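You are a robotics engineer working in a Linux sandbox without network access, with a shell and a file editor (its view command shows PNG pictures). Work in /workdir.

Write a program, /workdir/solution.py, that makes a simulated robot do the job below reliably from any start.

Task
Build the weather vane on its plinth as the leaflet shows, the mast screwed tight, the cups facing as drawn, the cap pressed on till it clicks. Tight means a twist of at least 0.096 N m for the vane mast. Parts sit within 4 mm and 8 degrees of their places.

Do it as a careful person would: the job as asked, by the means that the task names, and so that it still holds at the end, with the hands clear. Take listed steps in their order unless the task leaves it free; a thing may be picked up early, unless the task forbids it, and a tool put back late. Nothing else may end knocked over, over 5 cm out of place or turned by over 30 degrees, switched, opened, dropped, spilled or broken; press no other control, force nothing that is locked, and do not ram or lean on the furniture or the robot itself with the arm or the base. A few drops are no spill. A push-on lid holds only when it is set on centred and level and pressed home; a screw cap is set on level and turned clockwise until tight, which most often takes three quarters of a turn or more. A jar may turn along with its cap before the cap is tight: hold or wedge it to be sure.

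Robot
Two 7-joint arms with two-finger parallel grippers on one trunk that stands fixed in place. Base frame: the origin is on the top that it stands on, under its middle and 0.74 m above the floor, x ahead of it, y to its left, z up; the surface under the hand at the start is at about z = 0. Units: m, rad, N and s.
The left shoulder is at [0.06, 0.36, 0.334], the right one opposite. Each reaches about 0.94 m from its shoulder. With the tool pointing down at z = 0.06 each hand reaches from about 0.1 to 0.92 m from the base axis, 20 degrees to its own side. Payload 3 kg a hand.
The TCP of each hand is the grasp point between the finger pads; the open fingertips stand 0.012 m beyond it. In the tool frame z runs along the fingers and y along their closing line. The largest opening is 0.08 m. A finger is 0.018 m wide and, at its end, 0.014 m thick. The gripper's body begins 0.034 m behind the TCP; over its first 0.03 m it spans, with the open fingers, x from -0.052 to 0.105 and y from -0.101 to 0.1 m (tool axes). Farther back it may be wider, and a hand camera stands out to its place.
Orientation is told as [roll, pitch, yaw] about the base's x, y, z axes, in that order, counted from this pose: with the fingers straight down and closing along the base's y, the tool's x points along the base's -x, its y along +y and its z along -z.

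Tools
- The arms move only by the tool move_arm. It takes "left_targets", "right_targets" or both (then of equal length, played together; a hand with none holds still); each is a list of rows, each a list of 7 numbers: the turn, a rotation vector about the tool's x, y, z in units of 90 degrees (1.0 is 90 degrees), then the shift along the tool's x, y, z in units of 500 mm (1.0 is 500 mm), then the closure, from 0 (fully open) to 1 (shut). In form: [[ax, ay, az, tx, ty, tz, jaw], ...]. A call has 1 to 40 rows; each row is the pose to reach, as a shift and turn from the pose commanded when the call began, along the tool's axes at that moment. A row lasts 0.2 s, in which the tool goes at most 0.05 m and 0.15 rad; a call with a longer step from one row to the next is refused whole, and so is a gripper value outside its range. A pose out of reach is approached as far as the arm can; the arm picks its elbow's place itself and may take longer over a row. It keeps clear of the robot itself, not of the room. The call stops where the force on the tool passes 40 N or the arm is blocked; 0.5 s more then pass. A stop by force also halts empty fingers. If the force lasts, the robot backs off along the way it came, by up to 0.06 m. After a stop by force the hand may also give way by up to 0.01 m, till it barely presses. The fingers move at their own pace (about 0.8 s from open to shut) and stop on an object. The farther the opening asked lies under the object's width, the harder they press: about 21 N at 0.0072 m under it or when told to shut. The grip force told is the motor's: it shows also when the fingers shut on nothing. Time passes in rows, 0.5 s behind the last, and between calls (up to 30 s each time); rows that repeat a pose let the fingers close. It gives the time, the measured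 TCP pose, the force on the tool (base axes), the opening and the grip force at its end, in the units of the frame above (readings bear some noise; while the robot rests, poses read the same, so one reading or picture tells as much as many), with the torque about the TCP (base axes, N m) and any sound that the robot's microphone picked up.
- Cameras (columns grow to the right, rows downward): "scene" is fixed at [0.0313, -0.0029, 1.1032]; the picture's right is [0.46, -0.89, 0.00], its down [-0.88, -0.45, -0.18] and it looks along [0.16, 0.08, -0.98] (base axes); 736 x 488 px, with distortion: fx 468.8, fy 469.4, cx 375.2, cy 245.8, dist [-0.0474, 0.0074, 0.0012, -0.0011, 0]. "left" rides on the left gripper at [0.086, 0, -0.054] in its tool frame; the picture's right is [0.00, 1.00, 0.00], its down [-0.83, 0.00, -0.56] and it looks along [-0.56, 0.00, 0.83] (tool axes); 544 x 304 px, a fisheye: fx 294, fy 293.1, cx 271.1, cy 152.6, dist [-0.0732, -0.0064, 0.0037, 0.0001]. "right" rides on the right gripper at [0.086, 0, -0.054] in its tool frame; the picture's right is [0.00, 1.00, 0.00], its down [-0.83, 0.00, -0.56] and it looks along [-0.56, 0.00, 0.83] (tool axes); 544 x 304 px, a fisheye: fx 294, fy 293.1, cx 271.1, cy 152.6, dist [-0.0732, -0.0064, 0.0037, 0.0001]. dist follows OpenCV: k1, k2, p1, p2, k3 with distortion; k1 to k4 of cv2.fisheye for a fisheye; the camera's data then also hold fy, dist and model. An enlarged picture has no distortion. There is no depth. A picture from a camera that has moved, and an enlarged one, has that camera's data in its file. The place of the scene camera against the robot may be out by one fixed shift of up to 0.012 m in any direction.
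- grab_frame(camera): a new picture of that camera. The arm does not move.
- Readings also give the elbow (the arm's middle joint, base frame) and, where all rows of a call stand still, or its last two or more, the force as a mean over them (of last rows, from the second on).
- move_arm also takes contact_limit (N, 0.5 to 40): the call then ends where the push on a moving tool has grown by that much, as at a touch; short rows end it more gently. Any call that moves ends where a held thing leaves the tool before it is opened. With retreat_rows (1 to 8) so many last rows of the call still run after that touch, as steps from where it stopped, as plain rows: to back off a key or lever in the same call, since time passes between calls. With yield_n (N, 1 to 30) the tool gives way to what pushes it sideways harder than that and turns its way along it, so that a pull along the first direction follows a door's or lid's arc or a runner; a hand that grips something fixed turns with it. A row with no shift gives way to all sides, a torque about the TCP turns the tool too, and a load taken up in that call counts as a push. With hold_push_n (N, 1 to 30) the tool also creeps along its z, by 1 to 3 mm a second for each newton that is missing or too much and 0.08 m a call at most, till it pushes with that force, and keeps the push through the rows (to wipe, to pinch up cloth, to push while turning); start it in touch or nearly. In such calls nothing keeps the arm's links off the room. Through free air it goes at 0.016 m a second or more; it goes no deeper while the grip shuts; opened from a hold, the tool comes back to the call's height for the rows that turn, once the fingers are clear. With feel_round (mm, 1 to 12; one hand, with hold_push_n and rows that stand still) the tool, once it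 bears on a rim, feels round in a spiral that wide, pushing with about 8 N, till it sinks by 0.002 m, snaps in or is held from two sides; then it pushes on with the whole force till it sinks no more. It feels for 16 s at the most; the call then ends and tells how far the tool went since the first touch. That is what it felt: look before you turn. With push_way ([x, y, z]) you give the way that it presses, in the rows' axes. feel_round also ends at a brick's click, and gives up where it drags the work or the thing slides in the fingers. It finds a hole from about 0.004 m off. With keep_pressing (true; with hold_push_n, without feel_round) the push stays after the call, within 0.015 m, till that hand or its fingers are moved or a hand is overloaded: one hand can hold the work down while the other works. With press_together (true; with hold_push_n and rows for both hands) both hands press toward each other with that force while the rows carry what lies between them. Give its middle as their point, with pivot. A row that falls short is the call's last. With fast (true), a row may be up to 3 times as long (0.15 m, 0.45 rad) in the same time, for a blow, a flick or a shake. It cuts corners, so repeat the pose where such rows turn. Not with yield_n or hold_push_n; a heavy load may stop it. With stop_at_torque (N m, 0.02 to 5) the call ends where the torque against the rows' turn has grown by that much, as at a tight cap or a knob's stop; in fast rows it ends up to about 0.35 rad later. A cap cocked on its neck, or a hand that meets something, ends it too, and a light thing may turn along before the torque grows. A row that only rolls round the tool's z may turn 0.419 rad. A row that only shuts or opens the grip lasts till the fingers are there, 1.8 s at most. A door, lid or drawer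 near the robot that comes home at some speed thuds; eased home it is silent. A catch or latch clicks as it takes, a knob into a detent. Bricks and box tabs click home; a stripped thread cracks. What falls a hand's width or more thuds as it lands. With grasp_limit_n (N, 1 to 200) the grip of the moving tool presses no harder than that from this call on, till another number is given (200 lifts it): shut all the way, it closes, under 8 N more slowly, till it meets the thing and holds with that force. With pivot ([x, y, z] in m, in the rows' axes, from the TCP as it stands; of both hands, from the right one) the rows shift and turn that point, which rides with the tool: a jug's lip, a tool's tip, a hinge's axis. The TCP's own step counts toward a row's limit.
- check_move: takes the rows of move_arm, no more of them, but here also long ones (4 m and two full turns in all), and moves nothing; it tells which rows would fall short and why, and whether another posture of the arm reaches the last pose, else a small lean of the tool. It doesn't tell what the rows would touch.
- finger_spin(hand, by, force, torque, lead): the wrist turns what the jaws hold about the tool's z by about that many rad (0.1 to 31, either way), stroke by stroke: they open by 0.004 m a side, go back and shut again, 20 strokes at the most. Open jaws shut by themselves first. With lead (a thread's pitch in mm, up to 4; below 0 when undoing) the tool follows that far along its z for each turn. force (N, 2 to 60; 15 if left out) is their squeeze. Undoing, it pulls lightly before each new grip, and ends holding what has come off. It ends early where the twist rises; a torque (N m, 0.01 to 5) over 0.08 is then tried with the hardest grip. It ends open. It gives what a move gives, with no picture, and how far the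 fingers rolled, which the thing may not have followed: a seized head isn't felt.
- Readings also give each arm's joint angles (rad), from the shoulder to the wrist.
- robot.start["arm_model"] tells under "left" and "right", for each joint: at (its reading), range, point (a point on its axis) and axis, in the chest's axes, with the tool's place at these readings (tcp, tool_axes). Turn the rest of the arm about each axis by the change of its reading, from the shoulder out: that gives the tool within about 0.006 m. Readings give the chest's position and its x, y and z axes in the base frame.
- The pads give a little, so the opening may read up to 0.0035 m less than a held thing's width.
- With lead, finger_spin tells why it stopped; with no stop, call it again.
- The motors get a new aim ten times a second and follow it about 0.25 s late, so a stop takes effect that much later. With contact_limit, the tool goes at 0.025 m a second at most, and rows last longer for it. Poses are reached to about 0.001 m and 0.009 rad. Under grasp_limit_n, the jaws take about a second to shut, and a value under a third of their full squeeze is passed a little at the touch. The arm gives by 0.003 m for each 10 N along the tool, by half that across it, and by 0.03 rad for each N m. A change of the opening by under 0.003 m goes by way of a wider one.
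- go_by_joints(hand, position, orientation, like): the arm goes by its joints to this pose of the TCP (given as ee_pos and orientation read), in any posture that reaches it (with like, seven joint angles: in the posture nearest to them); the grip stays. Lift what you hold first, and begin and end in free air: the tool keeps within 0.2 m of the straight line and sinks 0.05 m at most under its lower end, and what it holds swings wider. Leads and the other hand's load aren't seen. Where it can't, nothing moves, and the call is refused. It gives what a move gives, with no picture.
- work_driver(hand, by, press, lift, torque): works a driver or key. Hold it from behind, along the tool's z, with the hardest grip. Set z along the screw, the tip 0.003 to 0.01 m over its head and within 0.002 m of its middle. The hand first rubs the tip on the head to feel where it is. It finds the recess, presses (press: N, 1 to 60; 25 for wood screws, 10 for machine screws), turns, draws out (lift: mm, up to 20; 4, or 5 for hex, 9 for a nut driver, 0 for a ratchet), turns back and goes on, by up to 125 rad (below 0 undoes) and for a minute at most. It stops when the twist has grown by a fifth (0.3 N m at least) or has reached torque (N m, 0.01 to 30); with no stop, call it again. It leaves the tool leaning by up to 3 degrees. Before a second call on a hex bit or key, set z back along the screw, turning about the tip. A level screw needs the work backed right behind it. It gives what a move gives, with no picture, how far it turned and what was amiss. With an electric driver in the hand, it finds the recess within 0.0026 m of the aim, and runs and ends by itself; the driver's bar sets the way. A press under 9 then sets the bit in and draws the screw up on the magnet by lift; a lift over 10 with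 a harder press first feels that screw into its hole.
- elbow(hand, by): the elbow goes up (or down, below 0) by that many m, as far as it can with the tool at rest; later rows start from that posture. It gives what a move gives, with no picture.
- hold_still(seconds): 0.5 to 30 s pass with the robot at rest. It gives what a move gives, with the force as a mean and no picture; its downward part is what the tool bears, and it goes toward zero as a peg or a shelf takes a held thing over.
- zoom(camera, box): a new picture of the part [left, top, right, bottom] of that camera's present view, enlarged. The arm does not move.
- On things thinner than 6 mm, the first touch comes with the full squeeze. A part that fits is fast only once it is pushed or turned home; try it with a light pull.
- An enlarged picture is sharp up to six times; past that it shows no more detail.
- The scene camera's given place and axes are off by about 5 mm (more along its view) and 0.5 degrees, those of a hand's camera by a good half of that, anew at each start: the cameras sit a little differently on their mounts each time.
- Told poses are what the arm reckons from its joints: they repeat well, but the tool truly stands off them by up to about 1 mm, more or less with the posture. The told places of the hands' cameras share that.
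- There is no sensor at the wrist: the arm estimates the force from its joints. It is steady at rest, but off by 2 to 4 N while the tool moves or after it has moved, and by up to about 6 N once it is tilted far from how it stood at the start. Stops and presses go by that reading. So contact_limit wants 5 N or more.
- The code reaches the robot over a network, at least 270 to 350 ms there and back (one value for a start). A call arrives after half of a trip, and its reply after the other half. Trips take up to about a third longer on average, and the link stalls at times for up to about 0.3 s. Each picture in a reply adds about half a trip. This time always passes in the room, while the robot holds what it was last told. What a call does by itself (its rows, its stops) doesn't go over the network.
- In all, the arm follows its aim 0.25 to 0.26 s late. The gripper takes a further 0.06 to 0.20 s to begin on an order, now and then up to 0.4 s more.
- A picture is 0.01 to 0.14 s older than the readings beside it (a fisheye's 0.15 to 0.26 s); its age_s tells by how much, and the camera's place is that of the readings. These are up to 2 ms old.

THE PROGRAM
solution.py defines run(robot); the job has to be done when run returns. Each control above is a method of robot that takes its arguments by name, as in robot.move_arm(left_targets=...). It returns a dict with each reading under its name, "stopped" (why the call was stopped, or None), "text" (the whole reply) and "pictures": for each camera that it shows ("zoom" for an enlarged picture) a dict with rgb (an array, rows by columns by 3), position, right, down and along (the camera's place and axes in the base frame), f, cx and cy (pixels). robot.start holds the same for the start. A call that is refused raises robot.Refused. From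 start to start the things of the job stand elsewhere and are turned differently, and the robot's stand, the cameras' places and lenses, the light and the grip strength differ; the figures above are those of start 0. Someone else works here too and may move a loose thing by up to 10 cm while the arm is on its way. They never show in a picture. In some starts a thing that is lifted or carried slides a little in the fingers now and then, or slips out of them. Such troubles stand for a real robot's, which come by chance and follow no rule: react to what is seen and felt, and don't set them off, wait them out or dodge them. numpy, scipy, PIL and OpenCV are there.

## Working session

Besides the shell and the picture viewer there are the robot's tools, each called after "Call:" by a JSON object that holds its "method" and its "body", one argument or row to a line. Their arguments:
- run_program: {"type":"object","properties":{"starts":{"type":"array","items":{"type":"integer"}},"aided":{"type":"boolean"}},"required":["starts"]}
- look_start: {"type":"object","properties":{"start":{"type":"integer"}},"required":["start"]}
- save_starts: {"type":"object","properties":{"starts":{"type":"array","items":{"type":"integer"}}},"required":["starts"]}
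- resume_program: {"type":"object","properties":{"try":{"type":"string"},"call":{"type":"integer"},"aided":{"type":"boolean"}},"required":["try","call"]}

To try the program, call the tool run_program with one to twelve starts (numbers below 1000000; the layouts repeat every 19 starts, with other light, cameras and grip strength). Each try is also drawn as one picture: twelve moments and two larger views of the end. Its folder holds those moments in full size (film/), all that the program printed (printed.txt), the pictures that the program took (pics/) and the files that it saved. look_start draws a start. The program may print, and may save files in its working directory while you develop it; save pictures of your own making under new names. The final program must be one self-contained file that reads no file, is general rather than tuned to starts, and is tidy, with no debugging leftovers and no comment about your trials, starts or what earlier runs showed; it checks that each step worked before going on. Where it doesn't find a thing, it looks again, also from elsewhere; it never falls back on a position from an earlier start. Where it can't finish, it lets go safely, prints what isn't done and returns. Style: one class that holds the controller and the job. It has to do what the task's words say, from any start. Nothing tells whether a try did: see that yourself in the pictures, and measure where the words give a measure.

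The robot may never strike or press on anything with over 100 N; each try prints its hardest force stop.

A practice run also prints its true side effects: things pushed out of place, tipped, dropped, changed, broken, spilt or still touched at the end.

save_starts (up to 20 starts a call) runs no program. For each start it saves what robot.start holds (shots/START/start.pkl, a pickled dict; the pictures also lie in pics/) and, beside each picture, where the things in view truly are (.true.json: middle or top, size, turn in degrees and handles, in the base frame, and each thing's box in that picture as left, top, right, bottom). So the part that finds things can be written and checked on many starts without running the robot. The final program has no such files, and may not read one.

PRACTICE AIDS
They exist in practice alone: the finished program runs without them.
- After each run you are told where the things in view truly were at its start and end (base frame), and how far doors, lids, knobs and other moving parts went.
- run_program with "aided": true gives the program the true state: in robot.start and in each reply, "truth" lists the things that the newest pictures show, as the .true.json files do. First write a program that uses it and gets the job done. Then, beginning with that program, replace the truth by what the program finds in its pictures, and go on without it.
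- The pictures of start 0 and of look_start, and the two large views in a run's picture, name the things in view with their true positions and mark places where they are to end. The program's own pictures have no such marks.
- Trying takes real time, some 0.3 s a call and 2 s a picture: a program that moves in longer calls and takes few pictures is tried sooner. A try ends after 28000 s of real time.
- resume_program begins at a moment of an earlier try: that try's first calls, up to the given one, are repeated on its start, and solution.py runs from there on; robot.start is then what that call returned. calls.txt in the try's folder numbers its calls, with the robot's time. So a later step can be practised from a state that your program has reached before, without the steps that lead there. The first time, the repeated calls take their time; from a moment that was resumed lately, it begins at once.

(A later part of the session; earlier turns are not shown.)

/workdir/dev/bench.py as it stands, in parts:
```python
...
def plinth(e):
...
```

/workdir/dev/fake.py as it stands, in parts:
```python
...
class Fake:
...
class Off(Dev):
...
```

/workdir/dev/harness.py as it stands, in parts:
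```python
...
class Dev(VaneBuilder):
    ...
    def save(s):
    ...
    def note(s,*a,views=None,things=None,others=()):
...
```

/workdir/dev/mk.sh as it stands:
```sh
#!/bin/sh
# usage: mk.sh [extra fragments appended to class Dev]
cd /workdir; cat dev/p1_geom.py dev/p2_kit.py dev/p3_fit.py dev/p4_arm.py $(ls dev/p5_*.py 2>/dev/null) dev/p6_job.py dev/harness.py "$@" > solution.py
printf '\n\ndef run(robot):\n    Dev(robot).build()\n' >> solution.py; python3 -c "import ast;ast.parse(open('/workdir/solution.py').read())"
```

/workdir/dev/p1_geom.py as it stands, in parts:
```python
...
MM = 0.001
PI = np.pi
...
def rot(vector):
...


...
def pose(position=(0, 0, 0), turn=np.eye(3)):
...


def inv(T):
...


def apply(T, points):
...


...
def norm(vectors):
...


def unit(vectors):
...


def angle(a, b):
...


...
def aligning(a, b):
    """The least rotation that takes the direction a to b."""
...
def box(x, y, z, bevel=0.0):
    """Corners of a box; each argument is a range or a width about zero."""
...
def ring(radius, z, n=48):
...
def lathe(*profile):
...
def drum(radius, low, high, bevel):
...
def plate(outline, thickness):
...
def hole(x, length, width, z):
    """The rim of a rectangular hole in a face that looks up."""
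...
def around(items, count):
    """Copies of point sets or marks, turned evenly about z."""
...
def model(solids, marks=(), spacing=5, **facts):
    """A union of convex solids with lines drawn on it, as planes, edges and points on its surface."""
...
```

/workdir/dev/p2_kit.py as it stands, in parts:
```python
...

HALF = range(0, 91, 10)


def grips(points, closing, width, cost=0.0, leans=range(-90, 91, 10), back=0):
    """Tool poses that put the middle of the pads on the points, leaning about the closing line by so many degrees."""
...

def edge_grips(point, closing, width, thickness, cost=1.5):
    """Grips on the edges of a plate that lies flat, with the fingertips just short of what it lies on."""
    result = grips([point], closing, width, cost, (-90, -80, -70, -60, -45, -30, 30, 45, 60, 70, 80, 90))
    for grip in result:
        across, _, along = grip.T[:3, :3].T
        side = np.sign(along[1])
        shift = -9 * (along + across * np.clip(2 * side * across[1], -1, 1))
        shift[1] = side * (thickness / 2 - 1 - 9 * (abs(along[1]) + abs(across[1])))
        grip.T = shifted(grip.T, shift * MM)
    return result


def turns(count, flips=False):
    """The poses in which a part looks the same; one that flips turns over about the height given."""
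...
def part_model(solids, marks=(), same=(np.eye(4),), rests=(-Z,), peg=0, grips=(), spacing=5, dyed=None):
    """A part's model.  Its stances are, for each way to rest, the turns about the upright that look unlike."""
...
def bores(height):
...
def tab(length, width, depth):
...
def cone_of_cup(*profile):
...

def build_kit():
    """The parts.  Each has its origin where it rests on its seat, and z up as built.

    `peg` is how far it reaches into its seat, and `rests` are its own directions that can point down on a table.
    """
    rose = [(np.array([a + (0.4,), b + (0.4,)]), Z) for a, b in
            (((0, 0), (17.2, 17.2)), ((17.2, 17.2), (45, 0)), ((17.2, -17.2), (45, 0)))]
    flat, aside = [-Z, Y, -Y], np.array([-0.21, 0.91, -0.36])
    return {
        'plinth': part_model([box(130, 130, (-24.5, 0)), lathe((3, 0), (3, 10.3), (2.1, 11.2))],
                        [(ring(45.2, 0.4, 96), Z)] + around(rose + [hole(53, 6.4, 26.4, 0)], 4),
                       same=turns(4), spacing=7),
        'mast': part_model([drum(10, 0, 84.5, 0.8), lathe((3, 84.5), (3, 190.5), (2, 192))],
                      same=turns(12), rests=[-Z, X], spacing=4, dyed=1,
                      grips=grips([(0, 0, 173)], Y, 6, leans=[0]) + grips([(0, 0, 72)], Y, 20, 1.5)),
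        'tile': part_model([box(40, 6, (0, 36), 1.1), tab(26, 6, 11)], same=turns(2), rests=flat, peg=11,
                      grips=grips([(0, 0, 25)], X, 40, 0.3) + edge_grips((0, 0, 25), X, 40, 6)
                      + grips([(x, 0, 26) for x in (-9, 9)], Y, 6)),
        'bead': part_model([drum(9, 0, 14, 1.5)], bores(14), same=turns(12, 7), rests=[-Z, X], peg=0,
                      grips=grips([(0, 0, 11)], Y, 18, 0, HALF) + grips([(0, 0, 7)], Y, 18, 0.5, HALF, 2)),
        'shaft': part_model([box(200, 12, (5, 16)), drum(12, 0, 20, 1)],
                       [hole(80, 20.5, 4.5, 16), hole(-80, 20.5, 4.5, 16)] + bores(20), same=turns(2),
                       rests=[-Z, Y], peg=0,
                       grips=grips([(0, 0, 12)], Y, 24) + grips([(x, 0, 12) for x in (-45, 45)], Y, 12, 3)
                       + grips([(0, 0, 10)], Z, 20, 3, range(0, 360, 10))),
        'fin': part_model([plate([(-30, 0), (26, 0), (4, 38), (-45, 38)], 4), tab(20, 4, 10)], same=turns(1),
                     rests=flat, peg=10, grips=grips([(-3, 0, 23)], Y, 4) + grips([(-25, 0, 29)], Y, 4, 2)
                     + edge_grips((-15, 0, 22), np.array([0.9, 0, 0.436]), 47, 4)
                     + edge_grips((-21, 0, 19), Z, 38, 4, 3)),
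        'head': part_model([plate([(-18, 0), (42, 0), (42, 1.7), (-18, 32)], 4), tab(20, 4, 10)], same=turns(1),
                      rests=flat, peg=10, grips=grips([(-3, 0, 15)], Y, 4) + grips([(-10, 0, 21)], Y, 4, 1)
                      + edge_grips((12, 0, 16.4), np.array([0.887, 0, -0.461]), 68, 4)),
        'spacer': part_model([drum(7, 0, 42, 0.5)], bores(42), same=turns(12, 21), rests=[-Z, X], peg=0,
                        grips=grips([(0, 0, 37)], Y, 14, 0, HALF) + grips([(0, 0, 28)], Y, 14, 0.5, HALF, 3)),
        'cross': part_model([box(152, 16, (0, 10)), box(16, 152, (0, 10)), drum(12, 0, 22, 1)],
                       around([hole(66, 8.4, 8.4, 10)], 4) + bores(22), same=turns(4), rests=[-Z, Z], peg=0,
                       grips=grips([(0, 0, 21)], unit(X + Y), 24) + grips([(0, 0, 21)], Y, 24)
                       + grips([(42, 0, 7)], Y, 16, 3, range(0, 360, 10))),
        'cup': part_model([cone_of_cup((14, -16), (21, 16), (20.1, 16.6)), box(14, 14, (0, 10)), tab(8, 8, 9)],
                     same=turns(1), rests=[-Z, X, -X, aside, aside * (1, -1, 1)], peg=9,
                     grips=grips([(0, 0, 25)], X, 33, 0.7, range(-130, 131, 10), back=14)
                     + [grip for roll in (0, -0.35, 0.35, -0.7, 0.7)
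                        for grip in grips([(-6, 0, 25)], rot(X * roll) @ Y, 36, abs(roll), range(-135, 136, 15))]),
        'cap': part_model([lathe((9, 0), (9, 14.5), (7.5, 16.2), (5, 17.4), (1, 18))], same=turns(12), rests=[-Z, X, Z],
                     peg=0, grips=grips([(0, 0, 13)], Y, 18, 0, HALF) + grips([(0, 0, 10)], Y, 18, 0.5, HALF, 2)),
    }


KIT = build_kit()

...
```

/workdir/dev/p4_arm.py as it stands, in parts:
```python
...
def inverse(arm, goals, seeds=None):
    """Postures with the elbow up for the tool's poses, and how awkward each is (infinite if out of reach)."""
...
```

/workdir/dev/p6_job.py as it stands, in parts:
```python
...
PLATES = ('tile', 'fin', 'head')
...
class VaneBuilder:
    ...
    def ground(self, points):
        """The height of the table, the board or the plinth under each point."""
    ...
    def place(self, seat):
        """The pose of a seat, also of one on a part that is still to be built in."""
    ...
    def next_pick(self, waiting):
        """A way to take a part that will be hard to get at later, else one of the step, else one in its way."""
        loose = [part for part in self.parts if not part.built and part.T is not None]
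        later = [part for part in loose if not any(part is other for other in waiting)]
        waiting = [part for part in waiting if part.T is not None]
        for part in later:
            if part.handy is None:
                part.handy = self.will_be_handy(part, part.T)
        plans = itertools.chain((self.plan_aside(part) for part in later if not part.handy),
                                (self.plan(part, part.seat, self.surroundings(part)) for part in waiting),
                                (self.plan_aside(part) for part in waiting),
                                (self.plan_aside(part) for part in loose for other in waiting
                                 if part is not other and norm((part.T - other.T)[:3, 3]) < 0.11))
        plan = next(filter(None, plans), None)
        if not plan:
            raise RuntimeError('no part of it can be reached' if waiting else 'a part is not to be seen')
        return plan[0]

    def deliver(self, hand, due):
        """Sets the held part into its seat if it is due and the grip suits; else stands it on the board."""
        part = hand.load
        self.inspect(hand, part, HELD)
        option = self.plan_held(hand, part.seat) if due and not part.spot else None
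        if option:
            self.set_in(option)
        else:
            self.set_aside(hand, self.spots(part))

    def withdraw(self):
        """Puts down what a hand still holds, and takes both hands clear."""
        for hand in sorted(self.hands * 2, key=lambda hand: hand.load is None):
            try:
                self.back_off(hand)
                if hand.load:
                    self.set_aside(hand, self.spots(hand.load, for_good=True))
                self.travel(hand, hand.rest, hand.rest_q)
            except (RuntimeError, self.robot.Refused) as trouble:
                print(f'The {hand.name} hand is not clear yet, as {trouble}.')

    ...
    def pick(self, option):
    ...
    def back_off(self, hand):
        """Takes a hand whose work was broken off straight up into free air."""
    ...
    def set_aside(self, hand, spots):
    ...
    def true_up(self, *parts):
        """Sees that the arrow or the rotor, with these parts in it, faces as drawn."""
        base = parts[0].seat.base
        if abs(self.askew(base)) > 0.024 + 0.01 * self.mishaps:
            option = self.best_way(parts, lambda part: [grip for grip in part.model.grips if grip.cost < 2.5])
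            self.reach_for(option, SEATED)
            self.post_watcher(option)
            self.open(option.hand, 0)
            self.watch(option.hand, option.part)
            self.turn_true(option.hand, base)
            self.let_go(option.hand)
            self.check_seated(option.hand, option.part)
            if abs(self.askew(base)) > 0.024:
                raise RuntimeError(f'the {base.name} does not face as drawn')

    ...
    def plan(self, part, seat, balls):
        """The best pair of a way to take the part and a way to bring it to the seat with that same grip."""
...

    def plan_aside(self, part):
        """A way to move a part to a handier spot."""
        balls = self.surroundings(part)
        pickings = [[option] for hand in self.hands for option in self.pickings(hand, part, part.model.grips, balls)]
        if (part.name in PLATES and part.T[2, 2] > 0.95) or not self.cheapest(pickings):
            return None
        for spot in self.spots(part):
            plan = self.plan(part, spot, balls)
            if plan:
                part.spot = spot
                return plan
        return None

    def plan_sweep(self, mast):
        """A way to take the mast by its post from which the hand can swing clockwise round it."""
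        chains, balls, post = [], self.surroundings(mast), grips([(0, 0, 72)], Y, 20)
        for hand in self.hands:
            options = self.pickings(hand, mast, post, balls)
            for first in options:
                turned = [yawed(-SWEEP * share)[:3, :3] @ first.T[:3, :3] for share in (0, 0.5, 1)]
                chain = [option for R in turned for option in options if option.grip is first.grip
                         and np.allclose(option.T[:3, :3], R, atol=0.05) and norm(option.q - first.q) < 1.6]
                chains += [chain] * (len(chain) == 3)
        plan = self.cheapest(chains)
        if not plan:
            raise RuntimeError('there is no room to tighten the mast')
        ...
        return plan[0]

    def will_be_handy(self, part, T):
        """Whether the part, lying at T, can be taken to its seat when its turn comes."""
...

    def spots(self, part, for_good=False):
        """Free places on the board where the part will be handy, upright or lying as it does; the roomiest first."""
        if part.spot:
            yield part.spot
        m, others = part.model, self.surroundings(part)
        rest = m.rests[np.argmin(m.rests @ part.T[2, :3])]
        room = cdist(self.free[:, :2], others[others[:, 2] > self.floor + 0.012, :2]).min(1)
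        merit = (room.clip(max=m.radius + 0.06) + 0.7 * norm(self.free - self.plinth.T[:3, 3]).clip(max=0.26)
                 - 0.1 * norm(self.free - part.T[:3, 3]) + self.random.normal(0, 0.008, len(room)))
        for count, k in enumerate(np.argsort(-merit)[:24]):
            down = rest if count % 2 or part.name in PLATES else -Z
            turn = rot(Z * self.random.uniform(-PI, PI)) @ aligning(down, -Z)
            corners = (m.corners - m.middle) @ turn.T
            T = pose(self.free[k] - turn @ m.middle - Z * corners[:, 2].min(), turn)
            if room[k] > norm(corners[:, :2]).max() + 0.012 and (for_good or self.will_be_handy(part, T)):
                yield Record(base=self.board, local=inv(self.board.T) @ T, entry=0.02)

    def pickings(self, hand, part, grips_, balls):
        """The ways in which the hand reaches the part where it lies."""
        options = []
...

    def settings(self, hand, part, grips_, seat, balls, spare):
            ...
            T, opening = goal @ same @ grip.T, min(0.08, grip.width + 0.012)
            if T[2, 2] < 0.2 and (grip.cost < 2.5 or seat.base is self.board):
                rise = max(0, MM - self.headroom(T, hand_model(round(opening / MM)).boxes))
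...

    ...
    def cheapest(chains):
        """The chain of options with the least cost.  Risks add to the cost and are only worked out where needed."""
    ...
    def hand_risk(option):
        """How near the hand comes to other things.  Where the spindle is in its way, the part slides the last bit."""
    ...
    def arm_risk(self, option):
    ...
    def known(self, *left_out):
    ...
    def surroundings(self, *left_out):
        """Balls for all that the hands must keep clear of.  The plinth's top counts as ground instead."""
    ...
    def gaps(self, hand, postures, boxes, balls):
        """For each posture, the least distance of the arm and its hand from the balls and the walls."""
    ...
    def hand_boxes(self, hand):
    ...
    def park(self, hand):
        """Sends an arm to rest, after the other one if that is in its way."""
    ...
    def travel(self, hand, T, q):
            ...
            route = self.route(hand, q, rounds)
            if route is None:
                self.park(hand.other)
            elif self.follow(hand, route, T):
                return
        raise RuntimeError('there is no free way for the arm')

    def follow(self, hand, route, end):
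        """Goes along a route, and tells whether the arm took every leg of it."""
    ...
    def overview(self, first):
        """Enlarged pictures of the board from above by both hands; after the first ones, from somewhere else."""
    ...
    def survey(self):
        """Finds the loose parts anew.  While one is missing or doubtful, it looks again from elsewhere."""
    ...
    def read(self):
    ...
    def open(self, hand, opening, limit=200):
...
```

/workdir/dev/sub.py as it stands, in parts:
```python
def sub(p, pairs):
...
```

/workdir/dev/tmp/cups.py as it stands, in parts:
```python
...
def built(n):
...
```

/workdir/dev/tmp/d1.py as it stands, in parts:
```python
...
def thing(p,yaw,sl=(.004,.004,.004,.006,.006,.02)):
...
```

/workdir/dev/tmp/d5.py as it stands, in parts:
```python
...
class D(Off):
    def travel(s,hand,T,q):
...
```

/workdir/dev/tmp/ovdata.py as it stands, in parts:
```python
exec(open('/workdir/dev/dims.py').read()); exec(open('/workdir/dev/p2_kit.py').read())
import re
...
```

View /workdir/runs/015_start9/film.png

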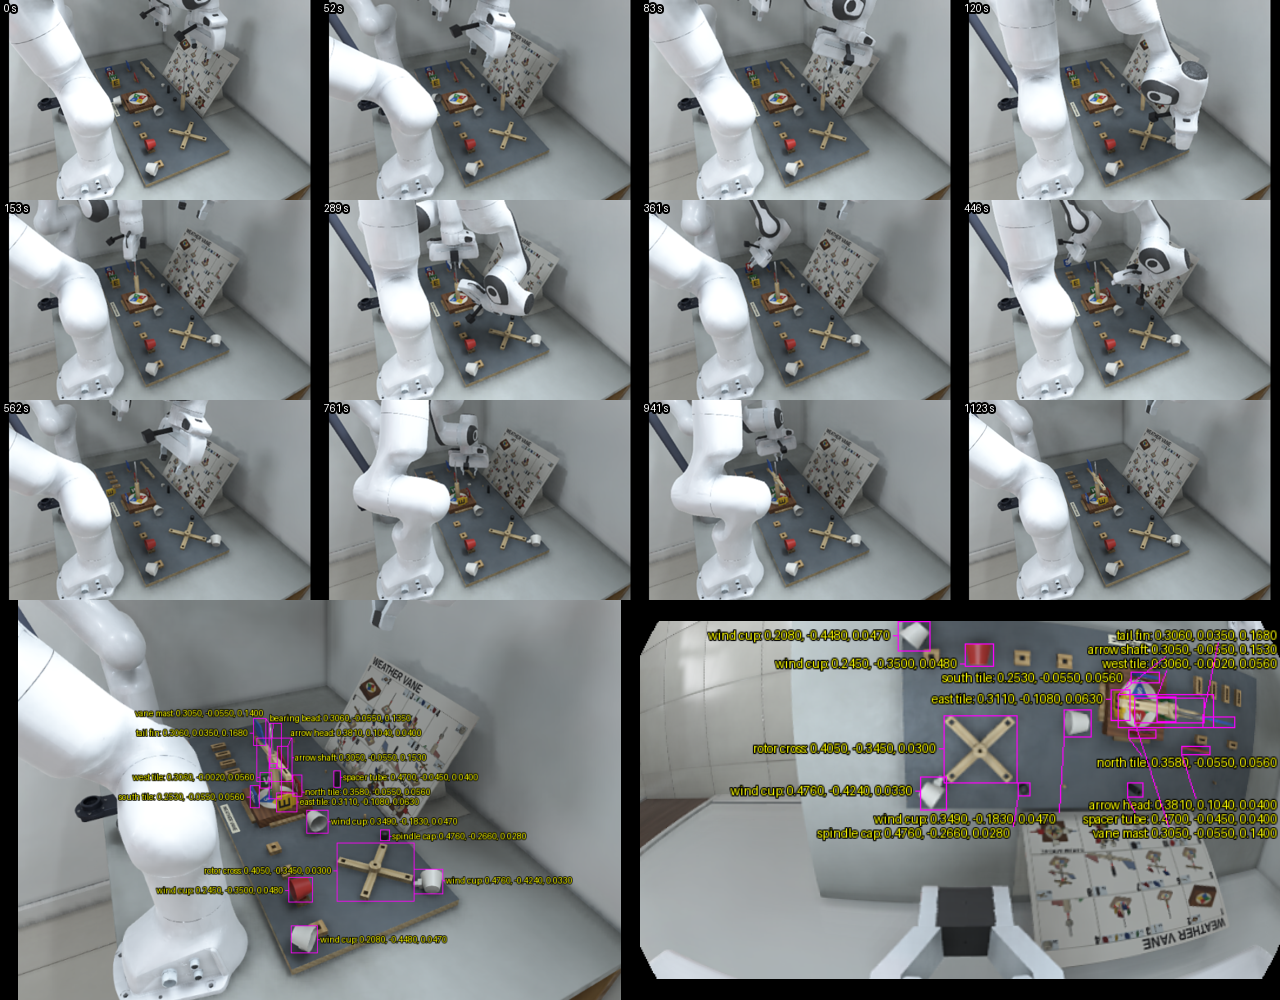

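```bash
cd /workdir && cat dev/sub.py && python3 - <<'E'
exec(open('/workdir/dev/sub.py').read())
sub('p2_kit.py',[
("HALF = range(0, 91, 10)\n","HALF, FULL = range(0, 91, 10), range(0, 360, 15)\n"),
("    flat, aside = [-Z, Y, -Y], np.array([-0.21, 0.91, -0.36])\n",""),
("same=turns(2), rests=flat, peg=11,","same=turns(2), rests=[-Z, Y, X, Z], peg=11,"),
("+ grips([(x, 0, 26) for x in (-9, 9)], Y, 6)),","+ grips([(x, 0, 26) for x in (-9, 9)], Y, 6) + grips([(0, 0, 15)], Y, 6, 3, FULL)),"),
("rests=flat, peg=10, grips=grips([(-3, 0, 23)], Y, 4) + grips([(-25, 0, 29)], Y, 4, 2)",
 "rests=[-Z, Y, -Y, Z, (-0.43, 0, -0.9), (-0.93, 0, -0.37), (0.87, 0, 0.5)], peg=10,\n                     grips=grips([(-3, 0, 23)], Y, 4) + grips([(-25, 0, 29)], Y, 4, 2) + grips([(-9, 0, 15)], Y, 4, 3, FULL)"),
("rests=flat, peg=10, grips=grips([(-3, 0, 15)], Y, 4) + grips([(-10, 0, 21)], Y, 4, 1)",
 "rests=[-Z, Y, -Y, -X, (0.45, 0, 0.89), (0.29, 0, -0.96)], peg=10,\n                      grips=grips([(-3, 0, 15)], Y, 4) + grips([(-10, 0, 21)], Y, 4, 1) + grips([(2, 0, 8)], Y, 4, 3, FULL)"),
("rests=[-Z, X, -X, aside, aside * (1, -1, 1)], peg=9,","rests=[-Z, X, -X, (-0.21, 0.91, -0.36), (-0.21, -0.91, -0.36)], peg=9,"),
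("3, range(0, 360, 10))),\n        'fin'","3, FULL)),\n        'fin'"),
("3, range(0, 360, 10))),\n        'cup'","3, FULL)),\n        'cup'"),
])
sub('p6_job.py',[
("""            if route is None:
                self.park(hand.other)
            elif self.follow(hand, route, T):
                return
""","""            if route is not None and self.follow(hand, route, T):
                return
            self.park(hand.other)
"""),
(("    def spots(self","    def pickings"),'''    def spots(self, part, for_good=False):
        """Free places on the board where the part will be handy, the roomiest first.  It may rest there in any way."""
        if part.spot:
            yield part.spot
        m, others = part.model, np.concatenate([apply(thing.T, thing.model.points) for thing in self.known(part)])
        room = cdist(self.free[:, :2], others[:, :2]).min(1)
        merit = (room.clip(max=m.radius + 0.06) + 0.7 * norm(self.free - self.plinth.T[:3, 3]).clip(max=0.26)
                 - 0.1 * norm(self.free - part.T[:3, 3]) + self.random.normal(0, 0.008, len(room)))
        down = min((rest @ same[:3, :3] for rest in m.rests for same in m.same), key=lambda rest: rest @ part.T[2, :3])
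        rests = [down] * (part.name not in PLATES) + [rest for rest in m.rests if rest[2] < 0.3 and rest[2] < down[2]]
        for k, rest in zip(np.argsort(-merit)[:30], itertools.cycle(rests[::-1] or [down])):
            turn = rot(Z * self.random.uniform(-PI, PI)) @ aligning(rest, -Z)
            corners = (m.corners - m.middle) @ turn.T
            T = pose(self.free[k] - turn @ m.middle - Z * corners[:, 2].min(), turn)
            if room[k] > norm(corners[:, :2]).max() + 0.012 and (for_good or self.will_be_handy(part, T)):
                yield Record(base=self.board, local=inv(self.board.T) @ T, entry=0.02)

'''),
])
E
grep -n "def spots" -A3 dev/p6_job.py | head -5
```

```text
def sub(p, pairs):
    s=open('/workdir/dev/'+p).read()
    for a,b in pairs:
        if isinstance(a,tuple):
            assert s.count(a[0])==1,(p,s.count(a[0]),a[0]); i=s.index(a[0]); j=s.index(a[1],i+1) if a[1] else len(s); s=s[:i]+b+s[j:]
        else:
            assert s.count(a)==1,(p,s.count(a),a); s=s.replace(a,b)
    open('/workdir/dev/'+p,'w').write(s)
490:    def spots(self, part, for_good=False):
491-        """Free places on the board where the part will be handy, the roomiest first.  It may rest there in any way."""
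492-        if part.spot:
493-            yield part.spot
```

```bash
cd /workdir && python3 - <<'E'
exec(open('/workdir/dev/sub.py').read())
sub('p6_job.py',[
(("        down = min((rest @ same","            turn = rot(Z * self.random"),'''        rests = itertools.cycle(rest for rest in m.rests if rest[2] < 0.2 - part.T[2, 2])
        for k, rest in zip(np.argsort(-merit)[:30], rests):
'''),
("the roomiest first.  It may rest there in any way.","the roomiest first; it rests no less upright there."),
])
E
cat > dev/reach.py <<'E'
"""offline: share of fallen poses from which a plan exists"""
import sys
ARGS=sys.argv[1:]; sys.argv=['x']
exec(open('/workdir/dev/fake.py').read().split("if __name__")[0])
os.chdir('/tmp')
d=Off(Fake(int(ARGS[0]))); d.c0=0; d.survey(); rnd=np.random.default_rng(1); N=int(ARGS[2])
for h in d.hands: d.park(h)
grid=apply(d.board.T,[(x,y,0) for x in np.arange(-0.09,0.171,0.01) for y in np.arange(-0.37,0.371,0.01)])
for step in d.steps:
    for part in step:
        if part.name in ARGS[1].split(',') and part is step[-1 if part.name!='fin' else 0]:
            m=part.model; res={}; others=np.concatenate([apply(t.T,t.model.points) for t in d.known(part)])
            d.free=grid[cdist(grid[:,:2],others[:,:2]).min(1)>0.025]
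            for n in range(N*len(m.rests)):
                k=n%len(m.rests)
                while 1:
                    p=d.plinth.T[:3,3]+rnd.normal(0,[0.09,0.15,0]); R=rot(Z*rnd.uniform(-PI,PI))@aligning(m.rests[k],-Z)
                    pts=(m.points-m.middle)@R.T+p; g=d.ground(pts)
                    if np.ptp(g)>0 or not 0.18<p[0]<0.5: continue
                    T=pose(p-R@m.middle+Z*(g[0]-pts[:,2].min()),R); low=others[others[:,2]>g[0]+0.002]
                    if cdist(apply(T,m.points),low).min()>0.004: break
                part.T=T; part.spot=None; c=time.process_time()
                how='D' if d.plan(part,part.seat,d.surroundings(part)) else 'A' if d.plan_aside(part) else 'r' if d.cheapest([[o] for h in d.hands for o in d.pickings(h,part,m.grips,d.surroundings(part))]) else '-'
                res.setdefault(k,[]).append(how+('p' if g[0]>0.03 else '')+('' if how in 'DA' else str(((p-d.plinth.T[:3,3])[:2]/MM).round().astype(int)))+('(%.0fs)'%(time.process_time()-c) if time.process_time()-c>20 else ''))
            for k in res: print(part.name,m.rests[k].round(1),*res[k],flush=True)
        part.built,part.T=True,d.place(part.seat)
E
sh dev/mk.sh; export OMP_NUM_THREADS=1; (timeout 560 python3 dev/reach.py 3 mast,tile,bead,shaft,fin,head 8 > /tmp/f1.txt 2>&1 & timeout 560 python3 dev/reach.py 3 spacer,cross,cup,cap 8 > /tmp/f2.txt 2>&1; wait); cat /tmp/f1.txt /tmp/f2.txt
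```

```text
mast [-0. -0. -1.] D D D D Dp D D D
mast [1. 0. 0.] -[ -46 -247] D D D -[  34 -101] D D D
tile [-0. -0. -1.] D D D D D D -p[-25   6] D
tile [0. 1. 0.] -[ -61 -209] -[125 -12] A -[  89 -135] D -[-102  -83] -[ 36 383] D
tile [1. 0. 0.] A rp[-35 -33] D A A A -[114 -20] A
tile [0. 0. 1.] r[-28 -89] -[-17 -78] A r[  67 -206] r[-45 261] r[  5 133] r[ 15 167] r[-15 121]
bead [-0. -0. -1.] D D D D D D -p[-32 -50] -p[35 47]
bead [1. 0. 0.] -[ 126 -222] D D D -[169 103] D -[-42 -82] D
shaft [-0. -0. -1.] D D D D -[ 17 -84] A D -[ -22 -125]
shaft [0. 1. 0.] -[-82 -72] r[ 10 174] -[152 234] r[  12 -195] -[ 149 -151] r[117 173] r[ 79 143] -[86 87]
fin [-0. -0. -1.] -[ -2 117] D r[ 86 -82] D D r[-52 155] r[ -75 -100] D
fin [0. 1. 0.] -[ 154 -185] r[  53 -182] -[-93  13] r[   5 -179] r[112 108] r[ 97 187] r[ -25 -201] -[ 146 -162]
fin [-0. -1. -0.] r[-81 106] -[ 46 132] -[ -69 -297] r[ 168 -171] -[ -96 -196] A -[ -9 478] -[ -38 -152]
fin [0. 0. 1.] r[  28 -157] -[14 97] r[-43 190] -[-93 247] -p[-44  27] -[ 90 -69] -[152  31] r[-113  210]
fin [-0.4  0.  -0.9] A -[142  27] A D A -p[-38  12] -[88 97] A
fin [-0.9  0.  -0.4] A r[ -22 -125] A A A A A D
fin [0.9 0.  0.5] r[ 42 109] -[ -19 -119] r[ 59 231] r[ -10 -126] r[-28 252] -[  9 174] r[  37 -103] -[148  10]
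head [-0. -0. -1.] D D -[ -52 -103] r[151 -80] D D -[189  12] D
head [0. 1. 0.] -[ 117 -123] -[ 49 125] -[-49 137] r[ -11 -289] r[  41 -183] r[-79 276] r[-77 182] -[76 82]
head [-0. -1. -0.] -[ 78 108] -[-24 187] -[ 35 174] -[ 28 169] A -[  42 -110] -[128 -21] -[  75 -153]
head [-1. -0. -0.] -[-121  193] -p[-38 -27] r[ -40 -196] D A A -[123  87] -[-110  -43]
head [0.5 0.  0.9] r[ 93 220] -p[-32 -13] -[ -6 194] r[ 63 187] -[-117  -73] r[154  96] r[ -45 -162] -p[ -1 -31]
head [ 0.3  0.  -1. ] r[ -23 -149] D D r[ -19 -154] D r[ 104 -131] -[-61 -84] -[  27 -105]
spacer [-0. -0. -1.] D Dp D D D D D D
spacer [1. 0. 0.] -[81 67] -p[19 33] D D -[82 -3] D D -[158 -17]
cross [-0. -0. -1.] D D D D D D D D
cross [0. 0. 1.] r[ -29 -143] r[ -52 -176] r[110 144] r[  23 -212] r[  23 -165] r[ 34 177] r[ 95 130] r[124 130]
cup [-0. -0. -1.] D D D D -[ -25 -106] D D D
cup [1. 0. 0.] D D A -[  22 -110] A A -[134  38] D
cup [-1. -0. -0.] A r[-55 251] -[-51 -87] -[161  27] r[ 40 257] A -[-43 126] A
cup [-0.2  0.9 -0.4] -[114 -20] D -[-98  19] -[169 103] -[ -61 -127] r[ -67 -313] -[93 70] A
cup [-0.2 -0.9 -0.4] A A -[ -50 -115] -[ 28 103] D D -[  51 -110] D
cap [-0. -0. -1.] D D -[ 17 -84] D -p[-24   5] -p[31 15] -[  -6 -100] D
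cap [1. 0. 0.] -p[40 40] -[ 40 180] -[ -75 -126] -[  66 -102] -[-121  267] -[ 155 -192] -[ 54 -95] -[-86 -41]
cap [0. 0. 1.] -[-98 143] -p[-34  29] -[ 149 -151] -[ 90 -15] -[  -9 -391] -p[28 -6] -p[ 3 25] -[116 -17]
```

```bash
cd /workdir && cat > dev/tmp/d6.py <<'E'
import sys
sys.argv=['x']
exec(open('/workdir/dev/fake.py').read().split("if __name__")[0])
os.chdir('/tmp')
d=Off(Fake(3)); d.c0=0; d.survey(); rnd=np.random.default_rng(1)
for h in d.hands: d.park(h)
for p in d.parts[:-1]: p.built,p.T=True,d.place(p.seat)
part=d.parts[-1]; m=part.model
for xy in[(-121,267),(155,-192),(40,180),(-75,-126)]:
  for yaw in(0,1,2,3):
    R=rot(Z*yaw)@aligning(X,-Z); p=d.board.T[:3,3]+np.array([*xy,9])*MM; part.T=pose(p-R@m.middle,R)
    os_=[o for h in d.hands for o in d.pickings(h,part,m.grips,d.surroundings(part))]
    hr=[d.hand_risk(o) for o in os_]
    ok=[o for o,r in zip(os_,hr) if np.isfinite(r) and np.isfinite(d.arm_risk(o))]
    print(xy,yaw,len(os_),np.isfinite(hr).sum(),len(ok),sorted({round(np.degrees(angle(o.T[:3,2],-Z))) for o in ok}))
E
OMP_NUM_THREADS=1 python3 dev/tmp/d6.py
```

```text
(-121, 267) 0 22 18 10 [30, 40, 50]
(-121, 267) 1 18 0 0 []
(-121, 267) 2 23 2 0 []
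(-121, 267) 3 18 2 0 []
(155, -192) 0 42 10 8 [0, 10]
(155, -192) 1 28 0 0 []
(155, -192) 2 24 0 0 []
(155, -192) 3 36 24 12 [0, 10, 20, 30, 40]
(40, 180) 0 40 36 11 [0, 10, 30]
(40, 180) 1 36 24 18 [0, 20, 30, 40, 50]
(40, 180) 2 20 20 12 [0, 20, 30, 40]
(40, 180) 3 20 2 0 []
(-75, -126) 0 32 2 0 []
(-75, -126) 1 20 0 0 []
(-75, -126) 2 19 0 0 []
(-75, -126) 3 26 12 0 []
```

```bash
cd /workdir && python3 - <<'E'
exec(open('/workdir/dev/sub.py').read())
sub('p2_kit.py',[
("(-90, -80, -70, -60, -45, -30, 30, 45, 60, 70, 80, 90))","[way * lean for way in (1, -1) for lean in (35, 45, 55, 70, 90, 110, 130)])"),
(("def build_kit","KIT = build_kit"),'''def build_kit():
    """The parts.  Each has its origin where it rests on its seat, and z up as built.

    `peg` is how far it reaches into its seat, and `rests` are its own directions that can point down on a table.
    A grip that costs as much as RESCUE only serves to move a part to a better place.
    """
    rose = [(np.array([a + (0.4,), b + (0.4,)]), Z) for a, b in
            (((0, 0), (17.2, 17.2)), ((17.2, 17.2), (45, 0)), ((17.2, -17.2), (45, 0)))]
    return {
        'plinth': part_model(
            [box(130, 130, (-24.5, 0)), lathe((3, 0), (3, 10.3), (2.1, 11.2))],
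            [(ring(45.2, 0.4, 96), Z)] + around(rose + [hole(53, 6.4, 26.4, 0)], 4), same=turns(4), spacing=7),
        'mast': part_model(
            [drum(10, 0, 84.5, 0.8), lathe((3, 84.5), (3, 190.5), (2, 192))],
            same=turns(12), rests=[-Z, X], spacing=4, dyed=1,
            grips=grips([(0, 0, 173)], Y, 6, leans=[0]) + grips([(0, 0, 72)], Y, 20, 1.5)
            + grips([(0, 0, 20)], Y, 20, RESCUE, (60, 90, 120)) + grips([(0, 0, 130)], Y, 6, RESCUE, (60, 90, 120))),
        'tile': part_model(
            [box(40, 6, (0, 36), 1.1), tab(26, 6, 11)], same=turns(2), rests=[-Z, Y, X, Z], peg=11,
            grips=grips([(0, 0, 25)], X, 40, 0.3) + grips([(x, 0, 26) for x in (-9, 9)], Y, 6)
            + grips([(0, 0, 15)], Y, 6, RESCUE, FULL)
            + edge_grips((0, 0, 25), X, 40, 6, 1.5) + edge_grips((0, 0, 12.5), Z, 47, 6)),
        'bead': part_model(
            [drum(9, 0, 14, 1.5)], bores(14), same=turns(12, 7), rests=[-Z, X],
            grips=grips([(0, 0, 11)], Y, 18, 0, HALF) + grips([(0, 0, 7)], Y, 18, 0.5, HALF, 2)
            + grips([(0, 0, 7)], Z, 14, RESCUE, (0, 15), 2)),
        'shaft': part_model(
            [box(200, 12, (5, 16)), drum(12, 0, 20, 1)],
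            [hole(80, 20.5, 4.5, 16), hole(-80, 20.5, 4.5, 16)] + bores(20), same=turns(2), rests=[-Z, Y],
            grips=grips([(0, 0, 12)], Y, 24) + grips([(x, 0, 12) for x in (-60, 60)], Y, 12, RESCUE)
            + grips([(x, 0, 10.5) for x in (-60, 60)], Z, 11, RESCUE, FULL) + grips([(0, 0, 10)], Z, 20, RESCUE, FULL)),
        'fin': part_model(
            [plate([(-30, 0), (26, 0), (4, 38), (-45, 38)], 4), tab(20, 4, 10)], peg=10,
            rests=[-Z, Y, -Y, Z, (-0.43, 0, -0.9), (-0.93, 0, -0.37), (0.87, 0, 0.5)],
            grips=grips([(-3, 0, 23)], Y, 4) + grips([(-25, 0, 29)], Y, 4, 2) + grips([(-9, 0, 15)], Y, 4, RESCUE, FULL)
            + edge_grips((-15, 0, 22), np.array([0.9, 0, 0.436]), 47, 4, 1.5) + edge_grips((-2, 0, 14), Z, 48, 4)),
        'head': part_model(
            [plate([(-18, 0), (42, 0), (42, 1.7), (-18, 32)], 4), tab(20, 4, 10)], peg=10,
            rests=[-Z, Y, -Y, -X, (0.45, 0, 0.89), (0.29, 0, -0.96)],
            grips=grips([(-3, 0, 15)], Y, 4) + grips([(-10, 0, 21)], Y, 4, 1) + grips([(2, 0, 8)], Y, 4, RESCUE, FULL)
            + edge_grips((12, 0, 4), X, 60, 4) + edge_grips((-11, 0, 11), Z, 42, 4)),
        'spacer': part_model(
            [drum(7, 0, 42, 0.5)], bores(42), same=turns(12, 21), rests=[-Z, X],
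            grips=grips([(0, 0, 37)], Y, 14, 0, HALF) + grips([(0, 0, 28)], Y, 14, 0.5, HALF, 3)
            + grips([(0, 0, 21)], Z, 42, RESCUE, (0, 15), 3)),
        'cross': part_model(
            [box(152, 16, (0, 10)), box(16, 152, (0, 10)), drum(12, 0, 22, 1)],
            around([hole(66, 8.4, 8.4, 10)], 4) + bores(22), same=turns(4), rests=[-Z, Z],
            grips=grips([(0, 0, 21)], unit(X + Y), 24) + grips([(0, 0, 21)], Y, 24)
            + grips([(50, 0, 7)], Y, 16, RESCUE, FULL)),
        'cup': part_model(
            [cone_of_cup((14, -16), (21, 16), (20.1, 16.6)), box(14, 14, (0, 10)), tab(8, 8, 9)], peg=9,
            rests=[-Z, X, -X, (-0.21, 0.91, -0.36), (-0.21, -0.91, -0.36)],
            grips=grips([(0, 0, 25)], X, 33, 0.7, range(-170, 181, 10), back=14)
            + [grip for roll in (0, -0.35, 0.35, -0.7, 0.7)
               for grip in grips([(-6, 0, 25)], rot(X * roll) @ Y, 36, abs(roll), range(-135, 136, 15))]
            + [grip for roll in (-1.2, 1.2) for grip in grips([(17, 0, 25)], rot(X * roll) @ Y, 42, RESCUE, FULL)]),
        'cap': part_model(
            [lathe((9, 0), (9, 14.5), (7.5, 16.2), (5, 17.4), (1, 18))], same=turns(12), rests=[-Z, X],
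            grips=grips([(0, 0, 13)], Y, 18, 0, HALF) + grips([(0, 0, 10)], Y, 18, 0.5, range(0, 140, 10), 2)
            + grips([(0, 0, 9)], Z, 18, RESCUE, (0, 15), 2)),
    }


'''),
("HALF, FULL = range(0, 91, 10), range(0, 360, 15)\n","HALF, FULL = range(0, 91, 10), range(0, 360, 15)\nRESCUE = 3\n"),
("thickness, cost=1.5):","thickness, cost=RESCUE):"),
])
sub('p6_job.py',[
("if grip.cost < 2.5])","if grip.cost < RESCUE])"),
("(grip.cost < 2.5 or","(grip.cost < RESCUE or"),
("""                                (self.plan_aside(part) for part in waiting),
""","""                                (self.plan_aside(part, anyhow) for anyhow in (False, True) for part in waiting),
"""),
("(self.plan_aside(part) for part in loose for other in waiting\n                                 if part is not other and norm((part.T - other.T)[:3, 3]) < 0.11))",
 "(self.plan_aside(part) for part in loose for other in waiting\n                                 if part is not other and norm((part.T - other.T)[:3, 3]) < 0.12))"),
(("    def plan_aside","    def plan_sweep"),'''    def plan_aside(self, part, anyhow=False):
        """A way to move a part to a spot where it will be handy, or just to any free spot."""
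        balls = self.surroundings(part)
        pickings = [[option] for hand in self.hands for option in self.pickings(hand, part, part.model.grips, balls)]
        if not self.cheapest(pickings):
            return None
        for spot in self.spots(part, anyhow):
            plan = self.plan(part, spot, balls)
            if plan:
                part.spot = spot
                return plan
        return None

'''),
("def spots(self, part, for_good=False):","def spots(self, part, anyhow=False):"),
("(for_good or self","(anyhow or self"),
("self.spots(hand.load, for_good=True)","self.spots(hand.load, anyhow=True)"),
("self.set_aside(hand, self.spots(part))","self.set_aside(hand, itertools.chain(self.spots(part), self.spots(part, anyhow=True)))"),
("""        later = [part for part in loose if not any(part is other for other in waiting)]
""","""        later = [part for part in loose if part.name not in PLATES and not any(part is other for other in waiting)]
"""),
])
s=open('/workdir/dev/reach.py').read()
a=s.index("                how="); b=s.index("                res.setdefault")
s=s[:a]+'''                how=''
                for step_ in range(4):
                    if d.plan(part,part.seat,d.surroundings(part)): how+='D'; break
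                    part.spot=None
                    if d.plan_aside(part): how+='A'
                    elif d.plan_aside(part,True): how+='a'
                    else: how+='r' if d.cheapest([[o] for h in d.hands for o in d.pickings(h,part,m.grips,d.surroundings(part))]) else '-'; break
                    part.T=d.place(part.spot)
'''+s[b:]
s=s.replace("how in 'DA'","'D' in how").replace("'(%.0fs)'%(time.process_time()-c) if time.process_time()-c>20","'(%.0fs)'%(time.process_time()-c) if time.process_time()-c>40")
open('/workdir/dev/reach.py','w').write(s)
E
sh dev/mk.sh; export OMP_NUM_THREADS=1; (timeout 575 python3 dev/reach.py 3 tile,fin,head 6 > /tmp/f1.txt 2>&1 & timeout 575 python3 dev/reach.py 3 bead,shaft,spacer,cup,cap 8 > /tmp/f2.txt 2>&1; wait); cat /tmp/f1.txt /tmp/f2.txt
```

```text
tile [-0. -0. -1.] D D D Dp D D
tile [0. 1. 0.] ADp AD AD aAD aAD aaAD(40s)
tile [1. 0. 0.] aADp aAD D -[110  57] D aaADp(42s)
tile [0. 0. 1.] -p[19 33] -[ 53 134] aaaa[ 80 102](42s) -[158 -17] aar[  25 -174] aaaa[ -52 -176](43s)
bead [-0. -0. -1.] D -p[33 44] D D -[82 -3] D D -[158 -17]
bead [1. 0. 0.] AD -p[19 33] D D D AD AD D
shaft [-0. -0. -1.] D AD AD D D D D D
shaft [0. 1. 0.] aaaa[ -52 -176](44s) aaaa[  47 -171](45s) -[-101   14] aaaa[ 56 128](46s) aaaa[-30 124](43s) aaaa[122 265](43s) aaaa[-55 251](43s) -[-98  19]
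spacer [-0. -0. -1.] D D D D -p[-32 -50] D D D
spacer [1. 0. 0.] D -[ 84 -80] -[169 103] -[ -25 -106] D D -[ 152 -283] AD
cup [-0. -0. -1.] D D D D D D D D
cup [1. 0. 0.] AD -[-43 126] D AD D -[116 -17] D AD
cup [-1. -0. -0.] aaD aAD aAD aaaA[ -75 -126] AD AD -[130   4] aAD
cup [-0.2  0.9 -0.4] aAD AD AD AD -[  -6 -100] -[113 -62] AD -[107  21]
cup [-0.2 -0.9 -0.4] D AD AD AD -[ 54 -95] D D aAD
```

```bash
cd /workdir && python3 - <<'E'
exec(open('/workdir/dev/sub.py').read())
sub('p2_kit.py',[
("+ grips([(0, 0, 15)], Y, 6, RESCUE, FULL)","+ grips([(13, 0, 3)], Y, 6, RESCUE, FULL)"),
("""Y, 12, RESCUE)
            + grips([(x, 0, 10.5) for x in (-60, 60)], Z, 11, RESCUE, FULL) + grips([(0, 0, 10)], Z, 20, RESCUE, FULL)),""","Y, 12, RESCUE)),"),
("+ grips([(-9, 0, 15)], Y, 4, RESCUE, FULL)","\n            + grips([(-22, 0, 6), (12, 0, 6)], Y, 4, RESCUE, FULL)"),
("+ grips([(2, 0, 8)], Y, 4, RESCUE, FULL)","\n            + grips([(-3, 0, 0), (25, 0, 5)], Y, 4, RESCUE, FULL)"),
("Y, 16, RESCUE, FULL)),","Y, 16, RESCUE)),"),
])
E
sed -i 's/ $//' dev/p2_kit.py
cat > dev/scat.py <<'E'
    # ---- scatter test (practice only)
    def build(s):
        rnd=np.random.default_rng(int(abs(s.robot.start['left_ee_pos'][0])*1e4)); s.step_name='mast'
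        s.survey(); by=lambda n:[p for p in s.parts if p.name==n]
        todo=[*rnd.choice(by('cup'),3,replace=False),*rnd.choice(by('tile'),2,replace=False),*by('fin'),*by('head'),*rnd.choice(by('bead')+by('spacer')+by('cap'),2,replace=False)]
        todo+=[by(rnd.choice(['shaft','cross','mast']))[0]]
        for part in todo:
            try:
                o=s.cheapest([[o] for h in s.hands for o in s.pickings(h,part,[g for g in part.model.grips if g.cost<3],s.surroundings(part))])[0]
                s.pick(o); h=o.hand
                for _ in range(30):
                    p=s.plinth.T[:3,3]+[rnd.uniform(-0.04,0.09),h.side*rnd.uniform(0.05,0.3),rnd.uniform(0.1,0.2)+0.12*(part.name=='mast')]
                    T=pose(p,rot(rnd.normal(0,[.15,.15,.6]))@h.T[:3,:3]); q,c=inverse(h.arm,T)
                    if np.isfinite(c[0]) and s.gaps(h,q,s.hand_boxes(h),s.surroundings(part))[0]>0.02: break
                s.travel(h,T,q[0]); s.note('## drop',part.colour,part.name,(part.T[:3,3]/MM).round())
                h.load=None; s.open(h,min(0.08,h.opening+0.012)); part.T=None
            except (RuntimeError,s.robot.Refused,TypeError) as e:
                s.note('!!',e)
                for h in s.hands: s.back_off(h); h.load=None
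        sets=[]
        for k in range(4):
            s.truth=(); vs=s.overview(k==0)
            sets.append(dict(views=[(v.T,v.f,v.centre,cv2.imencode('.png',v.rgb)[1]) for v in vs],hands=[(h.T,h.opening) for h in s.hands],truth=s.truth))
        pickle.dump(dict(sets=sets,plinth=s.plinth.T,board=s.board.T,parts=[(p.name,p.colour,p.T) for p in s.parts]),open('scatter.pkl','wb'))
        s.unsure=True; s.save()
E
sh dev/mk.sh dev/scat.py; (OMP_NUM_THREADS=1 nice timeout 2000 python3 dev/reach.py 3 tile,fin,head 6 > /tmp/f1.txt 2>&1 &)
```

```text
(no output)
```

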